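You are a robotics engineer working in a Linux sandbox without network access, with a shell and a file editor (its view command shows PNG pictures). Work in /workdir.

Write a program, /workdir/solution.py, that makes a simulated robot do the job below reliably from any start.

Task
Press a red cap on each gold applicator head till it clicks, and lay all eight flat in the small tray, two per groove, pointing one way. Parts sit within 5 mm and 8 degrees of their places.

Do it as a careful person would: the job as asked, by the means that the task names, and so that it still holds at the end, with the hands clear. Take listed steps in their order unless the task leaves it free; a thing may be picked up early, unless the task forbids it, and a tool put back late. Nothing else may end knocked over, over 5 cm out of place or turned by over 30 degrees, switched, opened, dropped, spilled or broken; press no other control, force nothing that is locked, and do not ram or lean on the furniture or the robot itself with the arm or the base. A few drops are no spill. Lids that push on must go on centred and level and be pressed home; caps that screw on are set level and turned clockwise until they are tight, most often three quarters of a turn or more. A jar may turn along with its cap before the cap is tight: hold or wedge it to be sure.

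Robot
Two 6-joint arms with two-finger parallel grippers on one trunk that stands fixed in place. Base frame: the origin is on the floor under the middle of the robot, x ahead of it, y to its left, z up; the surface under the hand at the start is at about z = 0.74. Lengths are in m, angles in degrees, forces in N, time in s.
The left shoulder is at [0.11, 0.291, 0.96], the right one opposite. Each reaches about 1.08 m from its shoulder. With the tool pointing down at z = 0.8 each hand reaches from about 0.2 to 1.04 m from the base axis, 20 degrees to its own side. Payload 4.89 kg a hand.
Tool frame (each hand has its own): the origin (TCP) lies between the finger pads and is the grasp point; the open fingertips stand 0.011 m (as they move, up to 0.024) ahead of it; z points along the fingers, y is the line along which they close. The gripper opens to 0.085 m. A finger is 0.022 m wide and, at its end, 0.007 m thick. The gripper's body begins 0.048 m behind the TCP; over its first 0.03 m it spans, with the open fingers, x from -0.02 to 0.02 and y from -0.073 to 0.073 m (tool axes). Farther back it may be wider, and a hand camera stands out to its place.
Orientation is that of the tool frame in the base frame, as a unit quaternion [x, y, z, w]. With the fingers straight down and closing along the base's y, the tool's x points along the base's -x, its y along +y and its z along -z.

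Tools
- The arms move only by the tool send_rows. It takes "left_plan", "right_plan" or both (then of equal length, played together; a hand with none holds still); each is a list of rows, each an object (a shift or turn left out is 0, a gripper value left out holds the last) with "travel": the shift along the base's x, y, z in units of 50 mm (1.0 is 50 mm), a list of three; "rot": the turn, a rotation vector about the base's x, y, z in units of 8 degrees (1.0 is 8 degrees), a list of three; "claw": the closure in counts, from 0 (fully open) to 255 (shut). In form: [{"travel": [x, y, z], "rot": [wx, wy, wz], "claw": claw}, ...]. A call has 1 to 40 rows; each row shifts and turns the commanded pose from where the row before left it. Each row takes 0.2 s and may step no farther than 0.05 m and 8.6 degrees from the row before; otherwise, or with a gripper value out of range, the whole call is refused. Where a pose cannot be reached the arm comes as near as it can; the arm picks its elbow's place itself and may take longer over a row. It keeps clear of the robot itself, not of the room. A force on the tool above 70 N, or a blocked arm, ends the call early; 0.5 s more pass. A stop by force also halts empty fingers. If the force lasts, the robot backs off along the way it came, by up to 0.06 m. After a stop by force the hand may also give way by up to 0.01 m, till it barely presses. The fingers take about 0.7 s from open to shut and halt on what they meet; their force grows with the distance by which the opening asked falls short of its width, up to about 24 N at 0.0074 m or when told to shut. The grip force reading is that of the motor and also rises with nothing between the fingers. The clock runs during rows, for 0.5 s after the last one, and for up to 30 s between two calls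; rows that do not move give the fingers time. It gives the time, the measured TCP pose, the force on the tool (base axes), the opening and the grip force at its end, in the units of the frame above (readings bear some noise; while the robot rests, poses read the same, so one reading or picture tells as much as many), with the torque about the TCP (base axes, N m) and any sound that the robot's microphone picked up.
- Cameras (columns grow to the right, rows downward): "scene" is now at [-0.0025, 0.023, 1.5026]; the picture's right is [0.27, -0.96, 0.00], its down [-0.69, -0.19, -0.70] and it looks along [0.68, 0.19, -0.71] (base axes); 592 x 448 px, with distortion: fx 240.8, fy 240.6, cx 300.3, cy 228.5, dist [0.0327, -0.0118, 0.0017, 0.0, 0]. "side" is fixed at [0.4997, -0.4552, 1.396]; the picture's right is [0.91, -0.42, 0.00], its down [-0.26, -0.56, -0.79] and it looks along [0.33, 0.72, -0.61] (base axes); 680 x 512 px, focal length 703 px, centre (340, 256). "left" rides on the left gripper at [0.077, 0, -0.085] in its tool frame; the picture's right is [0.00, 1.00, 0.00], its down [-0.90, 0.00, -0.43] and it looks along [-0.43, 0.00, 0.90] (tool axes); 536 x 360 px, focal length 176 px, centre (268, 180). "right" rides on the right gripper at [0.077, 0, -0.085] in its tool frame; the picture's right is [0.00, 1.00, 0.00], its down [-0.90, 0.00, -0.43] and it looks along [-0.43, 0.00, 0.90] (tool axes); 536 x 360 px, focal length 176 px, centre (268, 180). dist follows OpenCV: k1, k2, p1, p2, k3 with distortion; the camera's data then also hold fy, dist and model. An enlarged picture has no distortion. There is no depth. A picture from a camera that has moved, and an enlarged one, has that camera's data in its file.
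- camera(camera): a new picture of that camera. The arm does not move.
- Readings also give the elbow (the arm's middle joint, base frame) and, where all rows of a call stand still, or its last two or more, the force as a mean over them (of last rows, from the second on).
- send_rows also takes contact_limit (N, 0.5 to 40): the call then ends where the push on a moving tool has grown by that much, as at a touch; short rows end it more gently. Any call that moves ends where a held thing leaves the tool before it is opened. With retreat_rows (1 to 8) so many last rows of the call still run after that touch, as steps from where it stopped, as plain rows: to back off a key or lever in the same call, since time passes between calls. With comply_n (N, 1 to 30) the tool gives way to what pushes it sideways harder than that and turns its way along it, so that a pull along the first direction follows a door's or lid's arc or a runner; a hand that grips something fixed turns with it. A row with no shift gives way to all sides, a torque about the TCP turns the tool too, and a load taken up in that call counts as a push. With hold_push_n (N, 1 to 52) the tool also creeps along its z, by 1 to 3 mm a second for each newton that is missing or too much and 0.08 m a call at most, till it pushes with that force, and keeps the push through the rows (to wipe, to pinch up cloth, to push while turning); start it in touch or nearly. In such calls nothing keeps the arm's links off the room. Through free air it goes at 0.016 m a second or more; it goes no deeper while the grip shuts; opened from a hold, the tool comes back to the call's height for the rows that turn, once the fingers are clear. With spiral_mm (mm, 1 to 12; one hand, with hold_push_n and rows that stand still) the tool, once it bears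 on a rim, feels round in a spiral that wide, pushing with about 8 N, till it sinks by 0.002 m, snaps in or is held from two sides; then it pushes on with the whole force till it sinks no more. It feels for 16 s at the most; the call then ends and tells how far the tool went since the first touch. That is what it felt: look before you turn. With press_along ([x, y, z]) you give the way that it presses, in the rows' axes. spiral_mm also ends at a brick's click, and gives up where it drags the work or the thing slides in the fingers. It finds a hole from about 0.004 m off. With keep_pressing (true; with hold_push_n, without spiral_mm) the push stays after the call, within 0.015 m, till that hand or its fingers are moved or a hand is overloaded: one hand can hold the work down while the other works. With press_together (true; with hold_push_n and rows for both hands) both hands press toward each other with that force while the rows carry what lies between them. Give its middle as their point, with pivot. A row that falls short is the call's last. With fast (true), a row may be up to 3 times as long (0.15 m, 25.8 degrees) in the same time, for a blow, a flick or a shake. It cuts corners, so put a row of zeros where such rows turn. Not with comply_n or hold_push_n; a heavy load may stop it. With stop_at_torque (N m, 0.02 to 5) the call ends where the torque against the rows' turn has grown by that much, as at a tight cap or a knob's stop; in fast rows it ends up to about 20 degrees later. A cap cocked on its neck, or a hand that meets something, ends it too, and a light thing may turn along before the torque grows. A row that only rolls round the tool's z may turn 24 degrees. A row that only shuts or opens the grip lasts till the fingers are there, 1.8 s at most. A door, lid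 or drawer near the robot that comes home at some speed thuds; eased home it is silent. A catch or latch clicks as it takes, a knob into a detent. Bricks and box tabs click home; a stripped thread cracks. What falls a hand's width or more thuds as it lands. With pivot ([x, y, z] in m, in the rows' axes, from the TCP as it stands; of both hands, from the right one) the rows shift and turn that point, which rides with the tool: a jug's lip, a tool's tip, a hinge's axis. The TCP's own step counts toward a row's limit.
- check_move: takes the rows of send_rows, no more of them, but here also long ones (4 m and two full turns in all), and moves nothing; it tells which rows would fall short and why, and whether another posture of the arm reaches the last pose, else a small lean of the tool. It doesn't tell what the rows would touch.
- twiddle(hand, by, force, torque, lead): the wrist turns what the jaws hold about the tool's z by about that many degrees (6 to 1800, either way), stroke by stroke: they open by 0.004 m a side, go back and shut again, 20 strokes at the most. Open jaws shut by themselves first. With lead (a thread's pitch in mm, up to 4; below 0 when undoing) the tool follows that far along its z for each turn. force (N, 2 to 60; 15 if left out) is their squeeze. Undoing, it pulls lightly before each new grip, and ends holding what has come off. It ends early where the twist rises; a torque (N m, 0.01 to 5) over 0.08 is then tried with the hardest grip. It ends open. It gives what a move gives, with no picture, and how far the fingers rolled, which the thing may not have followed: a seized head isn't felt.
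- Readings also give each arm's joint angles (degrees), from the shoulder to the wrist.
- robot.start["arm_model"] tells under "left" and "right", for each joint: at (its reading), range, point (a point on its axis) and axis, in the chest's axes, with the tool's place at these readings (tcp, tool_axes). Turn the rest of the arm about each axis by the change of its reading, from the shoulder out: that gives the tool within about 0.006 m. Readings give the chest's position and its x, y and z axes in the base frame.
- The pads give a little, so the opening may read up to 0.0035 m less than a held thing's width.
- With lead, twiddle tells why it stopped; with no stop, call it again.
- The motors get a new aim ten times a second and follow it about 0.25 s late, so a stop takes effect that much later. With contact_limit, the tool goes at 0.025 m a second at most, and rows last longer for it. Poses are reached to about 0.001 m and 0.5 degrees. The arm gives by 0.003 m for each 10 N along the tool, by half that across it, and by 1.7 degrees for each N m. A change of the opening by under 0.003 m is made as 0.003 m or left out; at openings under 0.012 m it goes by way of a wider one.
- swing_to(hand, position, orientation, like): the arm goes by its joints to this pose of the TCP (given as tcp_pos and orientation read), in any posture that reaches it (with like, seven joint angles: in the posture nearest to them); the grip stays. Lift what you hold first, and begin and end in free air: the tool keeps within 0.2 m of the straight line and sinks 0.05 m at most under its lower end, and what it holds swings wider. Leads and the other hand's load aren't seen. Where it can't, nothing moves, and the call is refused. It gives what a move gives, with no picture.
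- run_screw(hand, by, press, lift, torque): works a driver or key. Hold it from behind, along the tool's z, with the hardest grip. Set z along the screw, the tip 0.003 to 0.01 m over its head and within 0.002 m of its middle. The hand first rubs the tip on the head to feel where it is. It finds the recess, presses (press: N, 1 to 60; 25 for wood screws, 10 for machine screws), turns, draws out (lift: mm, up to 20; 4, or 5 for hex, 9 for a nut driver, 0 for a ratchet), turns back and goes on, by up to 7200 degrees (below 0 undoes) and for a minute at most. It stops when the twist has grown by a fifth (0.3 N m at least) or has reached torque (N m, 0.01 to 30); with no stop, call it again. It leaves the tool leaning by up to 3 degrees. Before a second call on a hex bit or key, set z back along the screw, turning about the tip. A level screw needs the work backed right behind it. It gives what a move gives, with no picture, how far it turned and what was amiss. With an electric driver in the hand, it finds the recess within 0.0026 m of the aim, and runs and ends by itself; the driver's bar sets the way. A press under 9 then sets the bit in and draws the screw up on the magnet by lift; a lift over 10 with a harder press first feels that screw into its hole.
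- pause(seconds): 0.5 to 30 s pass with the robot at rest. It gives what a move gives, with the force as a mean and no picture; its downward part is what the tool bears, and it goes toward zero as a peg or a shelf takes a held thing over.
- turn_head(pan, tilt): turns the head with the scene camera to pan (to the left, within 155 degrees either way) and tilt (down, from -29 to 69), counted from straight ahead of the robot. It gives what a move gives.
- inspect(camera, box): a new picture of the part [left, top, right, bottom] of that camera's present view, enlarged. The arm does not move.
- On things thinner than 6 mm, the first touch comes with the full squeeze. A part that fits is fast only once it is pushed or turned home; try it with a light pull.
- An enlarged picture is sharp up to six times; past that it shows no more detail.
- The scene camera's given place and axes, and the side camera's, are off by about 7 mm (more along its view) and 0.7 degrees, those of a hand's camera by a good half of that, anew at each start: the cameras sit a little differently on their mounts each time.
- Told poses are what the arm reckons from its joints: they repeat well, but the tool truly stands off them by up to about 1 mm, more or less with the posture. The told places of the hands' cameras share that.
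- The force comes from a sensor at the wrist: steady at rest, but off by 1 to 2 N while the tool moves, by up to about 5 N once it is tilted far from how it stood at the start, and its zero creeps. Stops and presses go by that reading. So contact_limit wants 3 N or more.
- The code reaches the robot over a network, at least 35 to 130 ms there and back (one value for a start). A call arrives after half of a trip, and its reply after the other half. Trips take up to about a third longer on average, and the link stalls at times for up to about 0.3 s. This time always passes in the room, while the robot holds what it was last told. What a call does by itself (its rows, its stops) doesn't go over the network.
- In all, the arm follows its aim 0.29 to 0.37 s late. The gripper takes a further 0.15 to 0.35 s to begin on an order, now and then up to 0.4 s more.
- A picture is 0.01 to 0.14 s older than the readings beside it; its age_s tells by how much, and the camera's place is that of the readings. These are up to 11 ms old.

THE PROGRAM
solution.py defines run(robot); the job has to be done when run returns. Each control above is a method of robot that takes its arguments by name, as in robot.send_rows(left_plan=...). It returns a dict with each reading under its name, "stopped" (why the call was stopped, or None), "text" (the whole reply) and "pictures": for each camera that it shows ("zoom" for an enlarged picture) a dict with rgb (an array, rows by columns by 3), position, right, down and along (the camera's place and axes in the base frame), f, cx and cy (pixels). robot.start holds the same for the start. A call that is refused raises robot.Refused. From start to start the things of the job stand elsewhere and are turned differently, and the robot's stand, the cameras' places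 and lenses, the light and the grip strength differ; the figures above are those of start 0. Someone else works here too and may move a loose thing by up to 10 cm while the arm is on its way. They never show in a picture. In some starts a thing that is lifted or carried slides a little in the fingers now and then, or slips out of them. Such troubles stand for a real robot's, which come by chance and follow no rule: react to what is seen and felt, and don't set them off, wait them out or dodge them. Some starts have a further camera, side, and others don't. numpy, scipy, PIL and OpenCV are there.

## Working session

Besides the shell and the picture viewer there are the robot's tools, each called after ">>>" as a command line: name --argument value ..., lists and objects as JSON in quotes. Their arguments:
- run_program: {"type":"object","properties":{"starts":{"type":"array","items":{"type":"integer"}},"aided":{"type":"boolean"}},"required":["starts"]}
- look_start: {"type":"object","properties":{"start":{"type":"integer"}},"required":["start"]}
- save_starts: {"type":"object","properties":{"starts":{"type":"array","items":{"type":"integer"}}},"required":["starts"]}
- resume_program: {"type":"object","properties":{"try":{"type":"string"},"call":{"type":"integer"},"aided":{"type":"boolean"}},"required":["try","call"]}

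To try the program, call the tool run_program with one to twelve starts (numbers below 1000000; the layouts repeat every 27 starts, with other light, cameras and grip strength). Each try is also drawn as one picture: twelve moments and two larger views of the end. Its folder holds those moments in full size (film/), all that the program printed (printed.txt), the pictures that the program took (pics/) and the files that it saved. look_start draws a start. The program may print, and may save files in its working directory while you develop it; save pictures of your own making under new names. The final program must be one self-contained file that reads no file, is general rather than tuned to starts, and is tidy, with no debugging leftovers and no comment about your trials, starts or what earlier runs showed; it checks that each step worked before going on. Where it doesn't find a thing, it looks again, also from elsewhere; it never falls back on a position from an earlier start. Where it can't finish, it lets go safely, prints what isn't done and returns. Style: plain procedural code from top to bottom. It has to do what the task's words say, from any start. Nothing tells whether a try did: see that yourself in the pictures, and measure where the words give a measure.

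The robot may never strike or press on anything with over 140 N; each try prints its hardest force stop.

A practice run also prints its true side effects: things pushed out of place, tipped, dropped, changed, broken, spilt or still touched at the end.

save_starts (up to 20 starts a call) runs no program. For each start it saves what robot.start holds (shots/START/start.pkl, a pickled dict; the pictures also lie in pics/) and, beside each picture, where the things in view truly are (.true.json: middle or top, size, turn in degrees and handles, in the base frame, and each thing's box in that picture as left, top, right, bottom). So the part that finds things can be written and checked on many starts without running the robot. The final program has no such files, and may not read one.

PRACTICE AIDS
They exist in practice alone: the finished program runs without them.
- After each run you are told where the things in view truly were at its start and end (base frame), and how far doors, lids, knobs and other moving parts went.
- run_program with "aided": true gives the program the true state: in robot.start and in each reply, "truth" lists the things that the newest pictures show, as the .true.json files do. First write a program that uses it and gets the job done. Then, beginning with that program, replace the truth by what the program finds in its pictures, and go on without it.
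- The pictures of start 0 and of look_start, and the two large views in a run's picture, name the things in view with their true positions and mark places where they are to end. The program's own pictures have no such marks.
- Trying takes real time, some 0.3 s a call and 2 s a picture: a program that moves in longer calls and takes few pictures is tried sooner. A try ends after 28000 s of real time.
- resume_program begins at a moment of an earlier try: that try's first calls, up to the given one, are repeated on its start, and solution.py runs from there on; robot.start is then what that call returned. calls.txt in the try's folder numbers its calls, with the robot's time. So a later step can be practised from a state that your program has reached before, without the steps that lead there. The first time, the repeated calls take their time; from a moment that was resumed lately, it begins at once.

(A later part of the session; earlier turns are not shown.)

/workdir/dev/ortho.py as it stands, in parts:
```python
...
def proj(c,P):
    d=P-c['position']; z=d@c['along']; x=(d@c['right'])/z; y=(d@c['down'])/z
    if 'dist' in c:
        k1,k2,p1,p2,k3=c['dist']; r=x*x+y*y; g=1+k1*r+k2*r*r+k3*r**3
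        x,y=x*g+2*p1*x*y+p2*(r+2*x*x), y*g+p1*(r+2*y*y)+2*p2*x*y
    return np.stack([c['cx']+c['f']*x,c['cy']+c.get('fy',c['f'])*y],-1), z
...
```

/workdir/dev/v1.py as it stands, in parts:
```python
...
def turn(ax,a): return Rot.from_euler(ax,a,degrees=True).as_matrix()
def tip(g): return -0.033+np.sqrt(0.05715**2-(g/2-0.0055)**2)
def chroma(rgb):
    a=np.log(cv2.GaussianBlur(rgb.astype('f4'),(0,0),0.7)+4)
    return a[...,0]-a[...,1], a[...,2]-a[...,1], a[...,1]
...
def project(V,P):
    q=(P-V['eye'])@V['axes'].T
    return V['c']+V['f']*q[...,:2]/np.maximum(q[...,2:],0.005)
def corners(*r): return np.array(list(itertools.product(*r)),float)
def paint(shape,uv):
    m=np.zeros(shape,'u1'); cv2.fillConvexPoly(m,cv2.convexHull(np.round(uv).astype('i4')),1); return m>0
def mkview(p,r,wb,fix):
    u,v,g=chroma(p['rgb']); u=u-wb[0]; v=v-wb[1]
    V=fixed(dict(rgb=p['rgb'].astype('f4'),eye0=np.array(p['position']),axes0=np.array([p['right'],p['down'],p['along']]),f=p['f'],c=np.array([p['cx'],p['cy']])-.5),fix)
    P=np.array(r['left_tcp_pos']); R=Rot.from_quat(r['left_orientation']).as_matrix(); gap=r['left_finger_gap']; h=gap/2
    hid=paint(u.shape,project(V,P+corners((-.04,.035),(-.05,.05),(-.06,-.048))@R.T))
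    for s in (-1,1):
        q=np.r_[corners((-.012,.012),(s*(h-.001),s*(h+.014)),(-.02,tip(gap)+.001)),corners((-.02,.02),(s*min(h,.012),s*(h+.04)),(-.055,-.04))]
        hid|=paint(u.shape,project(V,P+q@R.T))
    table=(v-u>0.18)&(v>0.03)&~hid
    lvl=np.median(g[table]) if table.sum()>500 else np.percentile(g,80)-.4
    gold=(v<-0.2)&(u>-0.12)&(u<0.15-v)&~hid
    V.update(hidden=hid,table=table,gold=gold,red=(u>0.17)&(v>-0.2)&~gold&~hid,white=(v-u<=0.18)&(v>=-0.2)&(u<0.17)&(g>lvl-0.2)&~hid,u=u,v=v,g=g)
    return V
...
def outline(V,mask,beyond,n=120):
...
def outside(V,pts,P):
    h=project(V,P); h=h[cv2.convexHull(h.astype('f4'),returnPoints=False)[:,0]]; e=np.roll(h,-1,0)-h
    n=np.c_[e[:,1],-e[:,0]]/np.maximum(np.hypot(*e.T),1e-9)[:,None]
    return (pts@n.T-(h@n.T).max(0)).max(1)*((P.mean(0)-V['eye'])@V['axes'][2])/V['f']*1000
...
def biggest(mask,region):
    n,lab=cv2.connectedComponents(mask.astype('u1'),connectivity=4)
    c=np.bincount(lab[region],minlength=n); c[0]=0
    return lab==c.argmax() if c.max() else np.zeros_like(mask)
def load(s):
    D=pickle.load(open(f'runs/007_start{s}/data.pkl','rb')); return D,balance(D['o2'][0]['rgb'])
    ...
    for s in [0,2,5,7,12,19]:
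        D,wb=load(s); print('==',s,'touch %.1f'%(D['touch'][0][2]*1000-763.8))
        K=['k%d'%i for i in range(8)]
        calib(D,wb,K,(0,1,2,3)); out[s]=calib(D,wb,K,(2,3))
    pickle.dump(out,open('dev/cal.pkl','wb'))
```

View /workdir/a.png

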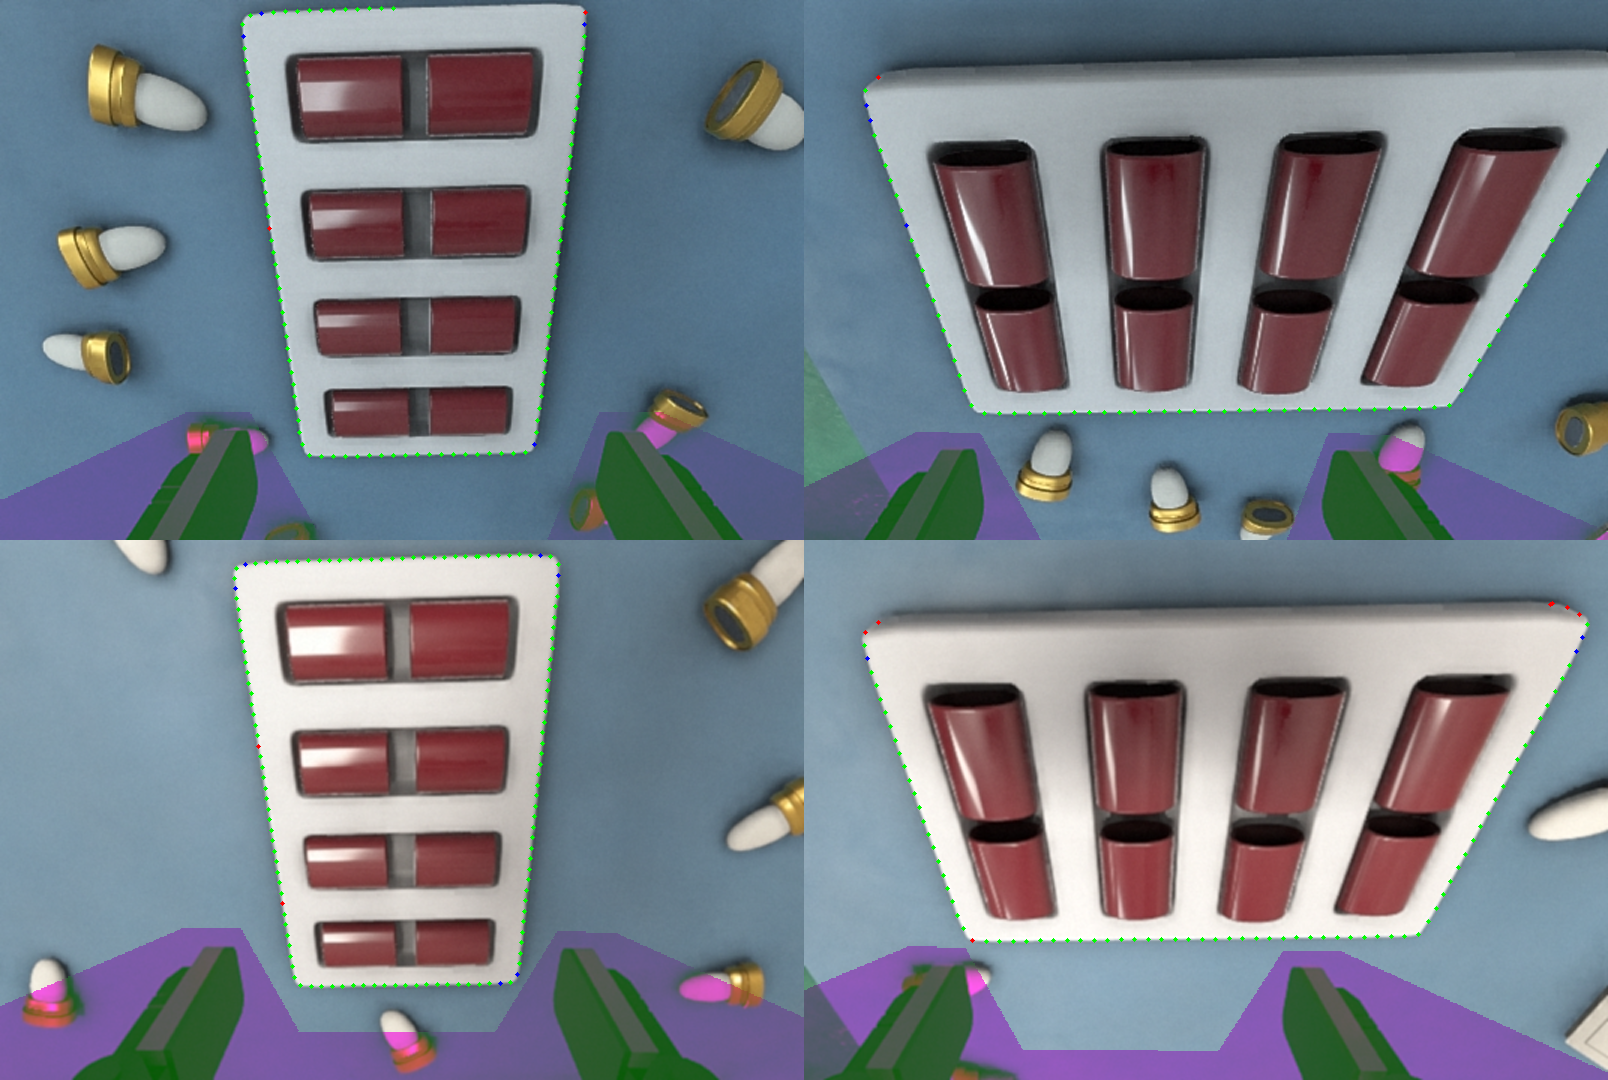

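```bash
cd /workdir; python3 - <<'EOF'
s=open('dev/v1.py').read()
a=s.index("        q=np.r_[corners((-.012"); b=s.index("    table=(v-u>0.18)")
s=s[:a]+"""        for q in (corners((-.012,.012),(s*(h-.001),s*(h+.014)),(tip(gap)-.04,tip(gap)+.001)),corners((-.019,.019),(s*h,s*(h+.03)),(-.06,tip(gap)-.036))):
            hid|=paint(u.shape,project(V,P+q@R.T))
"""+s[b:]
open('dev/v1.py','w').write(s)
EOF
cat > dev/v2.py <<'EOF'
import sys; sys.path.insert(0,'/workdir/dev')
from v1 import *
cal=pickle.load(open('dev/cal.pkl','rb'))
A=np.radians(np.arange(0,360,15))
def ring(a,w,t,n): return np.c_[np.full(24,a),w/2*np.sign(np.cos(A))*np.abs(np.cos(A))**(2/n),t/2*np.sign(np.sin(A))*np.abs(np.sin(A))**(2/n)]/1000
def headm(q):
    n,ca,nw,nt,na,nch,tw,tt,t0,tn=q
    s=np.array([0,.3,.55,.75,.88,.96,1]); k=(1-s**tn)**(1/tn)
    return {'gold':[np.r_[ring(0,31,18,n),ring(ca,31,18,n)],np.r_[ring(ca,nw,nt,n),ring(na-3,nw,nt,n),ring(na,nw-nch,nt-nch,n)]],
     'white':[np.concatenate([ring(na,tw*.95,tt*.95,2)]+[ring(t0+(44-t0)*a,tw*b,tt*b,2) for a,b in zip(s,k)])]}
def res(V,E,M,R,p):
    out=[]
    for c,pts in E.items():
        if len(pts): out.append(np.min([outside(V,pts,P@R.T+p) for P in M[c]],0))
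    return np.concatenate(out)
def edges(V,M,R,p):
    E={}
    for c in M:
        reg=paint(V['u'].shape,project(V,np.concatenate(M[c])@R.T+p))
        other=V['hidden'].copy()
        for o in M:
            if o!=c: other|=V[o] if o!='white' else biggest(V[o],paint(V['u'].shape,project(V,M[o][0]@R.T+p)))
        E[c]=outline(V,biggest(V[c],reg),~other,60)
    return E
q0=np.array([2.3,8,27.6,14.6,17,2,21,12,23,2.2])
items=[]
for s in [0,2,5,7,12,19]:
    D,wb=load(s); x=cal[s]
    for k in range(3):
        if 'h%d_0'%k not in D: continue
        Vs=[mkview(*D['h%d_%d'%(k,j)],wb,x[3:9]) for j in (0,1)]
        P=np.array(D['h%d_0'%k][1]['left_tcp_pos'])
        t=min([t for t in D['truth'] if 'head' in t['name']],key=lambda t:np.linalg.norm(P-t['centre']))
        yaw=t['yaw']-90; p=np.array(t['centre'])-turn('z',yaw)@turn('y',9)@[0.0217,0,0]; p[2]=0.7502
        Es=[edges(V,headm(q0),turn('z',yaw)@turn('y',9),p) for V in Vs]
        T=[t for t in D['truth'] if 'tray' in t['name']][0]
        items.append(dict(s=s,k=k,Vs=Vs,Es=Es,x=np.r_[p[:2]*1000,yaw,750.2,9],x0=np.r_[p[:2]*1000+(x[:2]-T['centre'][:2])*1000,yaw,750.2,9]))
def r1(it,x,M,js=(0,1)): return np.concatenate([res(it['Vs'][j],it['Es'][j],M,turn('z',x[2])@turn('y',x[4]),np.r_[x[:2],x[3]]/1000) for j in js])
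def ls(f,x,**k): return x+least_squares(lambda d:f(x+d-1),np.ones(len(x)),loss='soft_l1',f_scale=0.3,diff_step=1e-3,**k).x-1
q=q0
for rep in range(4):
    for it in items: it['x']=ls(lambda x:r1(it,x,headm(q)),it['x'])
    q=ls(lambda q:np.concatenate([r1(it,it['x'],headm(q)) for it in items]),q,max_nfev=8)
    print(q)
M=headm(q); ims=[]
for it in items:
    one=[ls(lambda x:r1(it,np.r_[x,750.2,9],M,(j,)),it['x'][:3]) for j in (0,1)]
    print(it['s'],it['k'],it['x']-it['x0'],'single',one[0]-it['x'][:3],one[1]-it['x'][:3],'mean %.2f'%np.mean(np.abs(r1(it,it['x'],M))))
for it in items[::3]:
  for j in (0,1):
    V=it['Vs'][j]; x=it['x']; im=V['rgb'].astype('u1').copy(); im[V['hidden'],1]=90
    E=np.concatenate(list(it['Es'][j].values()))
    for e,r in zip(E,r1(it,x,M,(j,))): cv2.circle(im,tuple(np.round(e).astype(int).tolist()),2,(255,0,0) if r>.4 else (0,0,255) if r<-.4 else (0,255,0),-1)
    ims.append(im[:,68:468])
ims=ims[:8]
cv2.imwrite('a.png',np.vstack([np.hstack(ims[:4]),np.hstack(ims[4:])])[...,::-1])
EOF
time OMP_NUM_THREADS=1 python3 dev/v2.py
```

```text
[ 2.16  7.77 27.34 16.04 16.23  1.95 20.67 11.86 22.81  2.27]
[ 2.17  7.65 27.3  15.87 16.1   1.85 20.65 12.07 22.92  2.24]
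[ 2.19  7.61 27.29 15.77 16.06  1.82 20.65 12.1  22.93  2.23]
[ 2.19  7.6  27.29 15.72 16.04  1.82 20.65 12.1  22.94  2.23]
0 0 [ 0.77 -0.66 -0.26  1.26 -0.66] single [ 0.72 -0.26 -0.08] [0.19 0.67 0.2 ] mean 0.11
0 1 [ 0.46 -0.46 -0.25  1.11 -0.43] single [0.27 0.7  0.05] [ 0.43 -0.17 -0.2 ] mean 0.13
0 2 [-0.04 -0.9  -0.52  1.74 -0.36] single [0.3  0.86 0.08] [ 0.8  -0.3  -0.24] mean 0.12
2 0 [-0.41 -0.15  0.04  1.2  -0.55] single [ 0.89  0.02 -0.27] [-0.01  0.42  0.35] mean 0.16
2 1 [-0.62  0.39 -0.48  1.84 -0.87] single [0.93 0.32 0.28] [ 0.32 -0.86 -1.21] mean 1.11
2 2 [ 0.25 -0.46 -0.19  0.81  0.17] single [ 0.46 -0.22  0.26] [ 0.09  0.13 -0.3 ] mean 0.15
5 0 [ 0.6  -0.61 -0.17  1.56  0.14] single [ 0.41 -0.87  0.27] [ 0.56  0.13 -0.27] mean 0.15
5 1 [ 0.88 -0.66 -0.27  1.63  0.35] single [ 0.43 -0.6   0.31] [ 0.73  0.18 -0.23] mean 0.16
5 2 [ 0.46  0.06  0.53  1.74 -0.13] single [ 0.76  0.82 -0.28] [ 0.57 -0.37  0.38] mean 0.13
7 0 [-0.2  -0.01  0.34  2.44  0.01] single [ 0.45 -0.91 -0.16] [1.   0.66 0.08] mean 0.22
7 1 [ 0.59 -0.56  0.33  1.98 -0.6 ] single [ 0.82 -0.1  -0.38] [0.17 0.98 0.33] mean 0.71
12 0 [-0.62  0.89 -0.4   2.16 -0.36] single [0.24 0.96 0.16] [ 1.07 -0.23 -0.3 ] mean 0.16
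12 1 [ 0.22  1.35 -0.25  1.53 -1.83] single [0.04 1.05 0.22] [1.08 0.08 0.26] mean 0.12
12 2 [-0.66  0.19 -0.65  2.71  0.49] single [ 0.89 -1.16  0.23] [1.16 0.59 0.02] mean 0.18
19 0 [ 0.37  0.58  0.78  1.51 -0.8 ] single [ 1.07  0.1  -0.32] [ 0.24 -0.6   0.91] mean 0.94
19 1 [ 0.59  0.66  0.23  1.23 -0.89] single [ 0.39  0.75 -0.03] [ 0.64 -0.06  0.58] mean 0.69
19 2 [-0.3  -0.32 -0.12  1.78 -0.52] single [0.84 0.82 0.28] [ 0.47 -0.68 -0.3 ] mean 1.31
real	0m8.027s
user	0m7.541s
sys	0m0.531s
```

View /workdir/a.png

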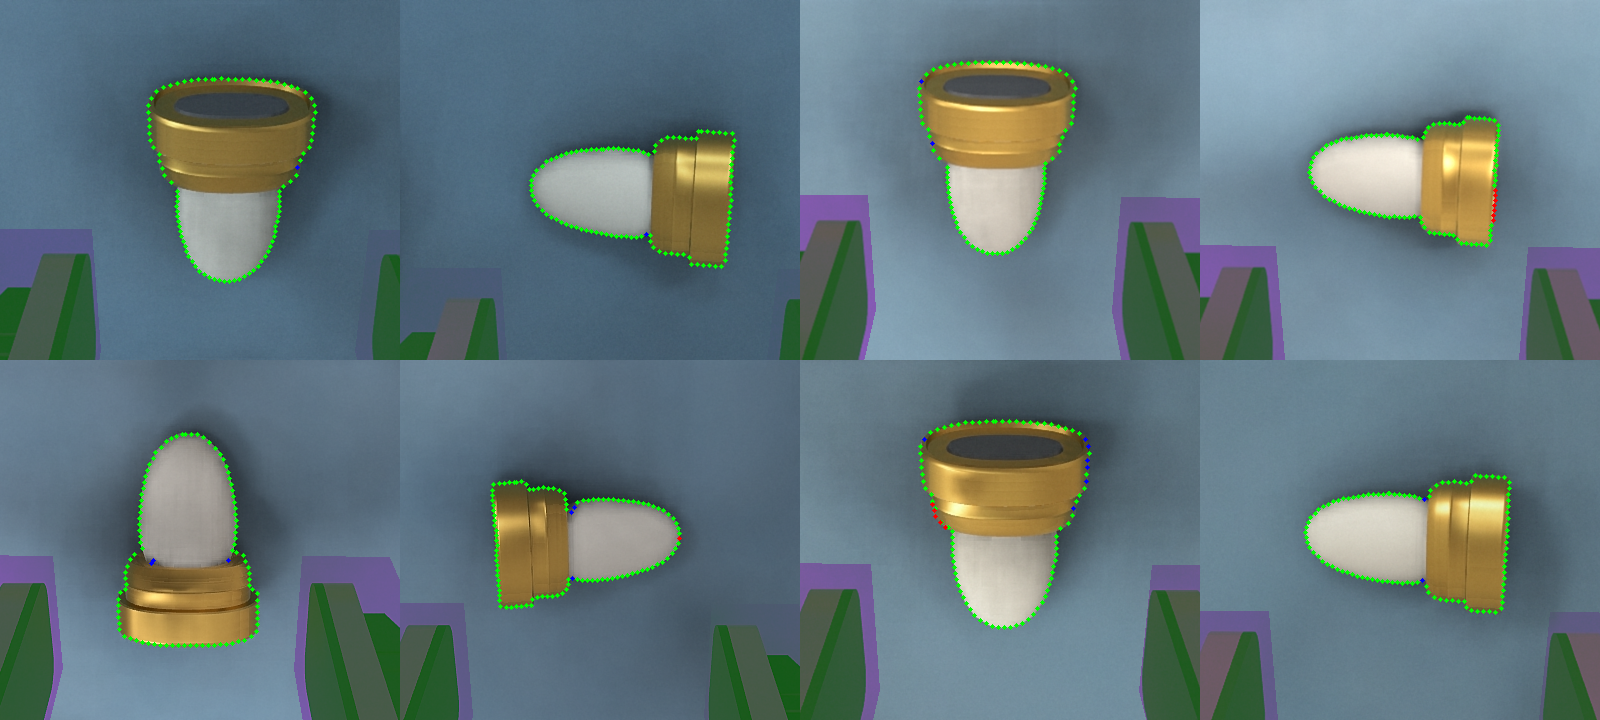

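```bash
cd /workdir; cat > dev/v3.py <<'EOF'
import sys; sys.path.insert(0,'/workdir/dev')
exec(open('dev/v2.py').read().split("q0=np.array")[0])
def ls(f,x,**k): return x+least_squares(lambda d:f(x+d-1),np.ones(len(x)),loss='soft_l1',f_scale=0.3,diff_step=1e-3,**k).x-1
def capm(q): return {'red':[np.r_[ring(-q[0]/2,q[1],q[2],q[3]),ring(q[0]/2,q[1],q[2],q[3])]]}
q0=np.array([42,31,18,2.2]); ims=[]
for s in [0,2,5,12,19]:
    D,wb=load(s); x=cal[s]
    for k in (0,1):
        keys=['ct%d'%k,'cv0','cv1']; Vs=[mkview(*D[j],wb,x[3:9]) for j in keys]
        P=np.array(D['ct%d'%k][1]['left_tcp_pos']); p=np.r_[P[:2],0.749]
        Es=[edges(V,capm(q0),turn('z',-90),p) for V in Vs]
        def r(x,js=(0,1,2),q=q0): return np.concatenate([res(Vs[j],Es[j],capm(q),turn('z',x[2]),np.r_[x[:2],x[3]]/1000) for j in js])
        x0=np.r_[p[:2]*1000,-90,749]; x1=ls(r,x0)
        y=ls(lambda y:r(y[:4],q=y[4:]),np.r_[x1,q0])
        print(s,k,x1-x0,'mean %.2f'%np.abs(r(x1)).mean(),'free',y[:4]-x0,y[4:],'touch %.1f'%(D['touch'][0][2]*1000-763.8))
    V=mkview(*D['ch0'],wb,x[3:9]); r_=D['ch0'][1]; P=np.array(r_['left_tcp_pos']); p=P-[0,0,tip(0.042)+0.0035]
    E=edges(V,capm(q0),turn('z',-90),p); f=lambda x:res(V,E,capm(q0),turn('z',x[2]),np.r_[x[:2],x[3]]/1000)
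    x0=np.r_[p[:2]*1000,-90,p[2]*1000]; print('   in hand',ls(f,x0)-x0, ls(lambda y:f(np.r_[y,x0[3]]),x0[:3])-x0[:3])
q=np.array([2.19,7.6,27.29,15.72,16.04,1.82,20.65,12.1,22.94,2.23])
for s,k in ((2,1),(7,1),(19,0),(19,2)):
    D,wb=load(s); x=cal[s]
    for j in (0,1):
        V=mkview(*D['h%d_%d'%(k,j)],wb,x[3:9]); im=V['rgb'].astype('u1').copy()
        for c,col in (('white',(255,0,255)),('gold',(0,255,0)),('red',(0,0,255))):
            cv2.drawContours(im,cv2.findContours(V[c].astype('u1'),cv2.RETR_LIST,cv2.CHAIN_APPROX_NONE)[0],-1,col,1)
        ims.append(im[:,68:468])
cv2.imwrite('a.png',np.vstack([np.hstack(ims[:4]),np.hstack(ims[4:])])[...,::-1])
EOF
time OMP_NUM_THREADS=1 python3 dev/v3.py
```

```text
0 0 [0.53 1.58 0.49 1.2 ] mean 0.34 free [0.29 1.62 0.41 1.56] [42.22 29.76 16.74  2.62] touch -0.2
0 1 [ 0.67  1.39 -0.08  1.53] mean 0.30 free [ 0.6   1.41 -0.13  1.63] [42.32 29.68 16.7   2.81] touch -0.2
   in hand [0.8  1.32 0.45 0.12] [0.88 1.34 0.46]
2 0 [ 0.95  0.17 -0.11  1.47] mean 0.71 free [ 0.58  0.34 -0.37  2.16] [42.27 29.54 14.65  2.92] touch 0.0
2 1 [-1.36  0.11  0.17  1.91] mean 0.70 free [-1.32  0.11 -0.26  1.98] [42.12 29.67 15.79  2.79] touch 0.0
   in hand [0.93 5.88 0.35 0.02] [0.94 5.88 0.35]
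5 0 [ 0.03  0.45 -0.12  1.84] mean 0.53 free [-0.25  0.52 -0.25  2.32] [42.08 29.82 16.61  2.62] touch 0.2
5 1 [-0.29  0.05 -0.71  2.13] mean 0.36 free [-0.28  0.08 -0.85  2.21] [42.04 29.78 16.67  2.77] touch 0.2
   in hand [ 0.74 -0.26 -0.39  1.69] [ 1.85 -0.34 -0.53]
12 0 [ 0.72 -0.83  0.03  2.56] mean 0.55 free [ 0.27 -0.67  0.04  3.41] [41.95 29.54 15.48  2.71] touch 1.2
12 1 [ 0.85 -0.55  0.1   2.73] mean 0.35 free [ 0.76 -0.53 -0.06  2.92] [42.13 29.46 15.99  2.99] touch 1.2
   in hand [ 1.1   5.27 -0.    0.54] [1.48 5.19 0.02]
19 0 [-0.01  1.23  0.47  1.33] mean 0.38 free [-0.27  1.23  0.59  1.69] [42.25 29.77 16.92  2.48] touch -0.9
19 1 [-0.82  0.87  0.63  1.76] mean 0.43 free [-0.87  0.89  0.53  1.9 ] [42.11 29.8  16.68  2.66] touch -0.9
   in hand [-1.65  0.39 -0.26  1.8 ] [-0.38  0.39 -0.3 ]
real	0m2.952s
user	0m2.645s
sys	0m0.283s
```

View /workdir/a.png

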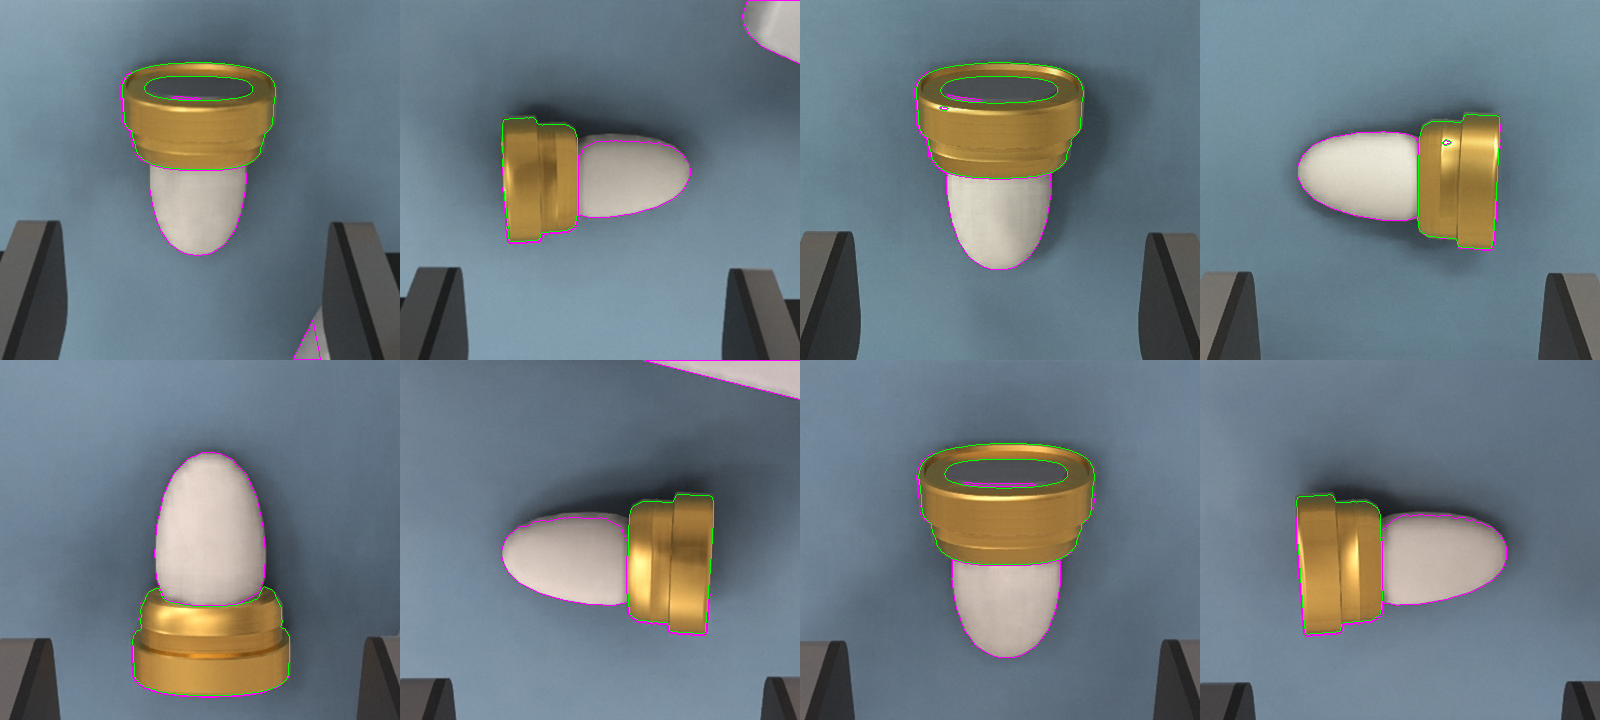

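```bash
cd /workdir; cat > dev/v4.py <<'EOF'
import sys; sys.path.insert(0,'/workdir/dev')
from v1 import *
cal=pickle.load(open('dev/cal.pkl','rb'))
rows=[]
for s in (0,19):
    D,wb=load(s); x=cal[s]
    for k in ('g0','g1','g2'):
        V=mkview(*D[k],wb,x[3:9])
        X,Y=np.meshgrid(np.arange(-0.047,-0.007,0.0001),np.arange(-0.075,0.075,0.0001),indexing='ij')
        P=np.stack([X,Y,np.full(X.shape,0.7555)],-1)@turn('z',x[2]).T+[x[0],x[1],0]
        uv=project(V,P).astype('f4'); im=cv2.remap(V['rgb'],uv[...,0],uv[...,1],cv2.INTER_CUBIC).clip(0,255).astype('u1')
        for y in (-55,-50,50,55): im[:,750+10*y]=(255,255,0)
        for xx in (-17,17): im[200+10*xx,::6]=(255,0,0)
        rows.append(cv2.resize(im,None,fx=.6,fy=.6,interpolation=cv2.INTER_AREA))
cv2.imwrite('a.png',np.hstack([np.vstack(rows[:3]),np.vstack(rows[3:])])[...,::-1])
import ortho
for i in range(27):
    s,th=ortho.load(i); T=[t for t in th if 'tray' in t['name']][0]; c=s['pictures']['scene']
    X,Y=np.meshgrid(np.arange(0.1,1.4,0.004),np.arange(-0.3,1.0,0.004),indexing='ij'); P=np.dstack([X,Y,np.full(X.shape,0.74)])
    uv,z=ortho.proj(c,P); im=cv2.remap(c['rgb'],uv[...,0].astype('f4')-.5,uv[...,1].astype('f4')-.5,cv2.INTER_LINEAR)
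    u,v,g=chroma(im); seed=np.hypot(X-T['centre'][0],Y-T['centre'][1]); m=(seed<0.2)&(v-u>0.2); mu=np.median(u[m]),np.median(v[m]),np.median(g[m])
    t=(np.hypot(u-mu[0],v-mu[1])<0.11)&(abs(g-mu[2])<0.6); t=biggest(ndi.binary_opening(t),seed<0.2)
    pts=np.c_[X[t],Y[t]].astype('f4'); h=cv2.convexHull(pts)[:,0]; e=np.roll(h,-1,0)-h; L=np.hypot(*e.T); n=np.c_[e[:,1],-e[:,0]]/L[:,None]
    j=np.argmax(L*(n[:,1]>0.9)); n=n[j]; d=n@h[j]
    def w1(p,lean=0):
        q=np.array(p[:2])-[0.06,0.42]; hd=np.arctan2(q[1],q[0])+np.arcsin(0.134/np.hypot(*q))
        return d-n@(np.array(p[:2])-0.1*np.array([np.cos(hd),np.sin(hd)])+0.127*np.array([-np.sin(hd),np.cos(hd)]))
    H=[t['centre'] for t in th if 'head' in t['name']]
    hit={0:(0.683,0.558),11:(0.492,0.537),5:(0.805,0.487)}.get(i)
    print(i,'tray',T['centre'][:2],'edge dir %.0f len %.2f'%(np.degrees(np.arctan2(-n[0],n[1])),L[j]),'tray->edge %.3f'%(d-n@T['centre'][:2]),'w1',np.array(sorted(w1(p) for p in H)[:3])*1000,'hit %.3f'%w1(hit) if hit else '')
EOF
OMP_NUM_THREADS=1 python3 dev/v4.py
```

```text
0 tray [0.672, 0.23] edge dir 1 len 0.43 tray->edge 0.457 w1 [191.43 195.94 211.31] hit 0.053
1 tray [0.796, 0.13] edge dir -1 len 0.28 tray->edge 0.445 w1 [ 68.71  87.78 171.33] 
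2 tray [0.45, 0.165] edge dir -0 len 0.48 tray->edge 0.443 w1 [130.97 138.8  170.63] 
3 tray [0.716, 0.162] edge dir -0 len 0.56 tray->edge 0.474 w1 [140.32 166.44 207.44] 
4 tray [0.711, 0.152] edge dir -0 len 0.61 tray->edge 0.496 w1 [144.14 147.88 235.85] 
5 tray [0.746, 0.18] edge dir 1 len 0.41 tray->edge 0.450 w1 [ 38.75  97.26 189.91] hit 0.046
6 tray [0.846, 0.23] edge dir -1 len 0.33 tray->edge 0.446 w1 [ 93.08 145.55 169.87] 
7 tray [0.802, 0.133] edge dir -0 len 0.26 tray->edge 0.491 w1 [112.08 183.11 190.71] 
8 tray [0.746, 0.28] edge dir -0 len 0.67 tray->edge 0.448 w1 [182.96 193.88 294.76] 
9 tray [0.858, 0.218] edge dir 1 len 0.57 tray->edge 0.476 w1 [ 80.14 151.85 170.8 ] 
10 tray [0.781, 0.241] edge dir 1 len 0.34 tray->edge 0.438 w1 [174.83 178.8  261.45] 
11 tray [0.446, 0.18] edge dir -1 len 0.38 tray->edge 0.446 w1 [159.35 168.37 206.37] hit 0.038
12 tray [0.725, 0.172] edge dir -0 len 0.67 tray->edge 0.464 w1 [ 62.72 128.97 186.89] 
13 tray [0.796, 0.28] edge dir -1 len 0.38 tray->edge 0.460 w1 [155.47 163.98 209.08] 
14 tray [0.605, 0.266] edge dir -0 len 0.47 tray->edge 0.730 w1 [406.95 469.16 483.77] 
15 tray [0.709, 0.186] edge dir -0 len 0.67 tray->edge 0.426 w1 [ 62.95 133.43 157.72] 
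16 tray [0.696, 0.18] edge dir -1 len 0.34 tray->edge 0.467 w1 [154.76 203.46 277.22] 
17 tray [0.846, 0.18] edge dir -1 len 0.33 tray->edge 0.451 w1 [174.18 181.88 189.57] 
18 tray [0.755, 0.162] edge dir 0 len 0.48 tray->edge 0.463 w1 [124.7  185.09 208.66] 
19 tray [0.755, 0.106] edge dir -0 len 0.51 tray->edge 0.466 w1 [ 32.48 143.96 178.39] 
20 tray [0.746, 0.18] edge dir -0 len 0.68 tray->edge 0.448 w1 [ 94.4  159.13 170.25] 
21 tray [0.707, 0.242] edge dir -1 len 0.40 tray->edge 0.430 w1 [ 70.29 143.9  179.54] 
22 tray [0.446, 0.18] edge dir -0 len 0.42 tray->edge 0.456 w1 [107.52 126.46 190.86] 
23 tray [0.646, 0.23] edge dir -1 len 0.34 tray->edge 0.447 w1 [113.72 176.26 190.81] 
24 tray [0.746, 0.28] edge dir -0 len 0.46 tray->edge 0.456 w1 [180.67 201.75 202.36] 
25 tray [0.746, 0.18] edge dir -0 len 0.62 tray->edge 0.452 w1 [154.67 170.18 192.39] 
26 tray [0.81, 0.122] edge dir 1 len 0.37 tray->edge 0.456 w1 [ 20.09 107.69 128.73] 
```

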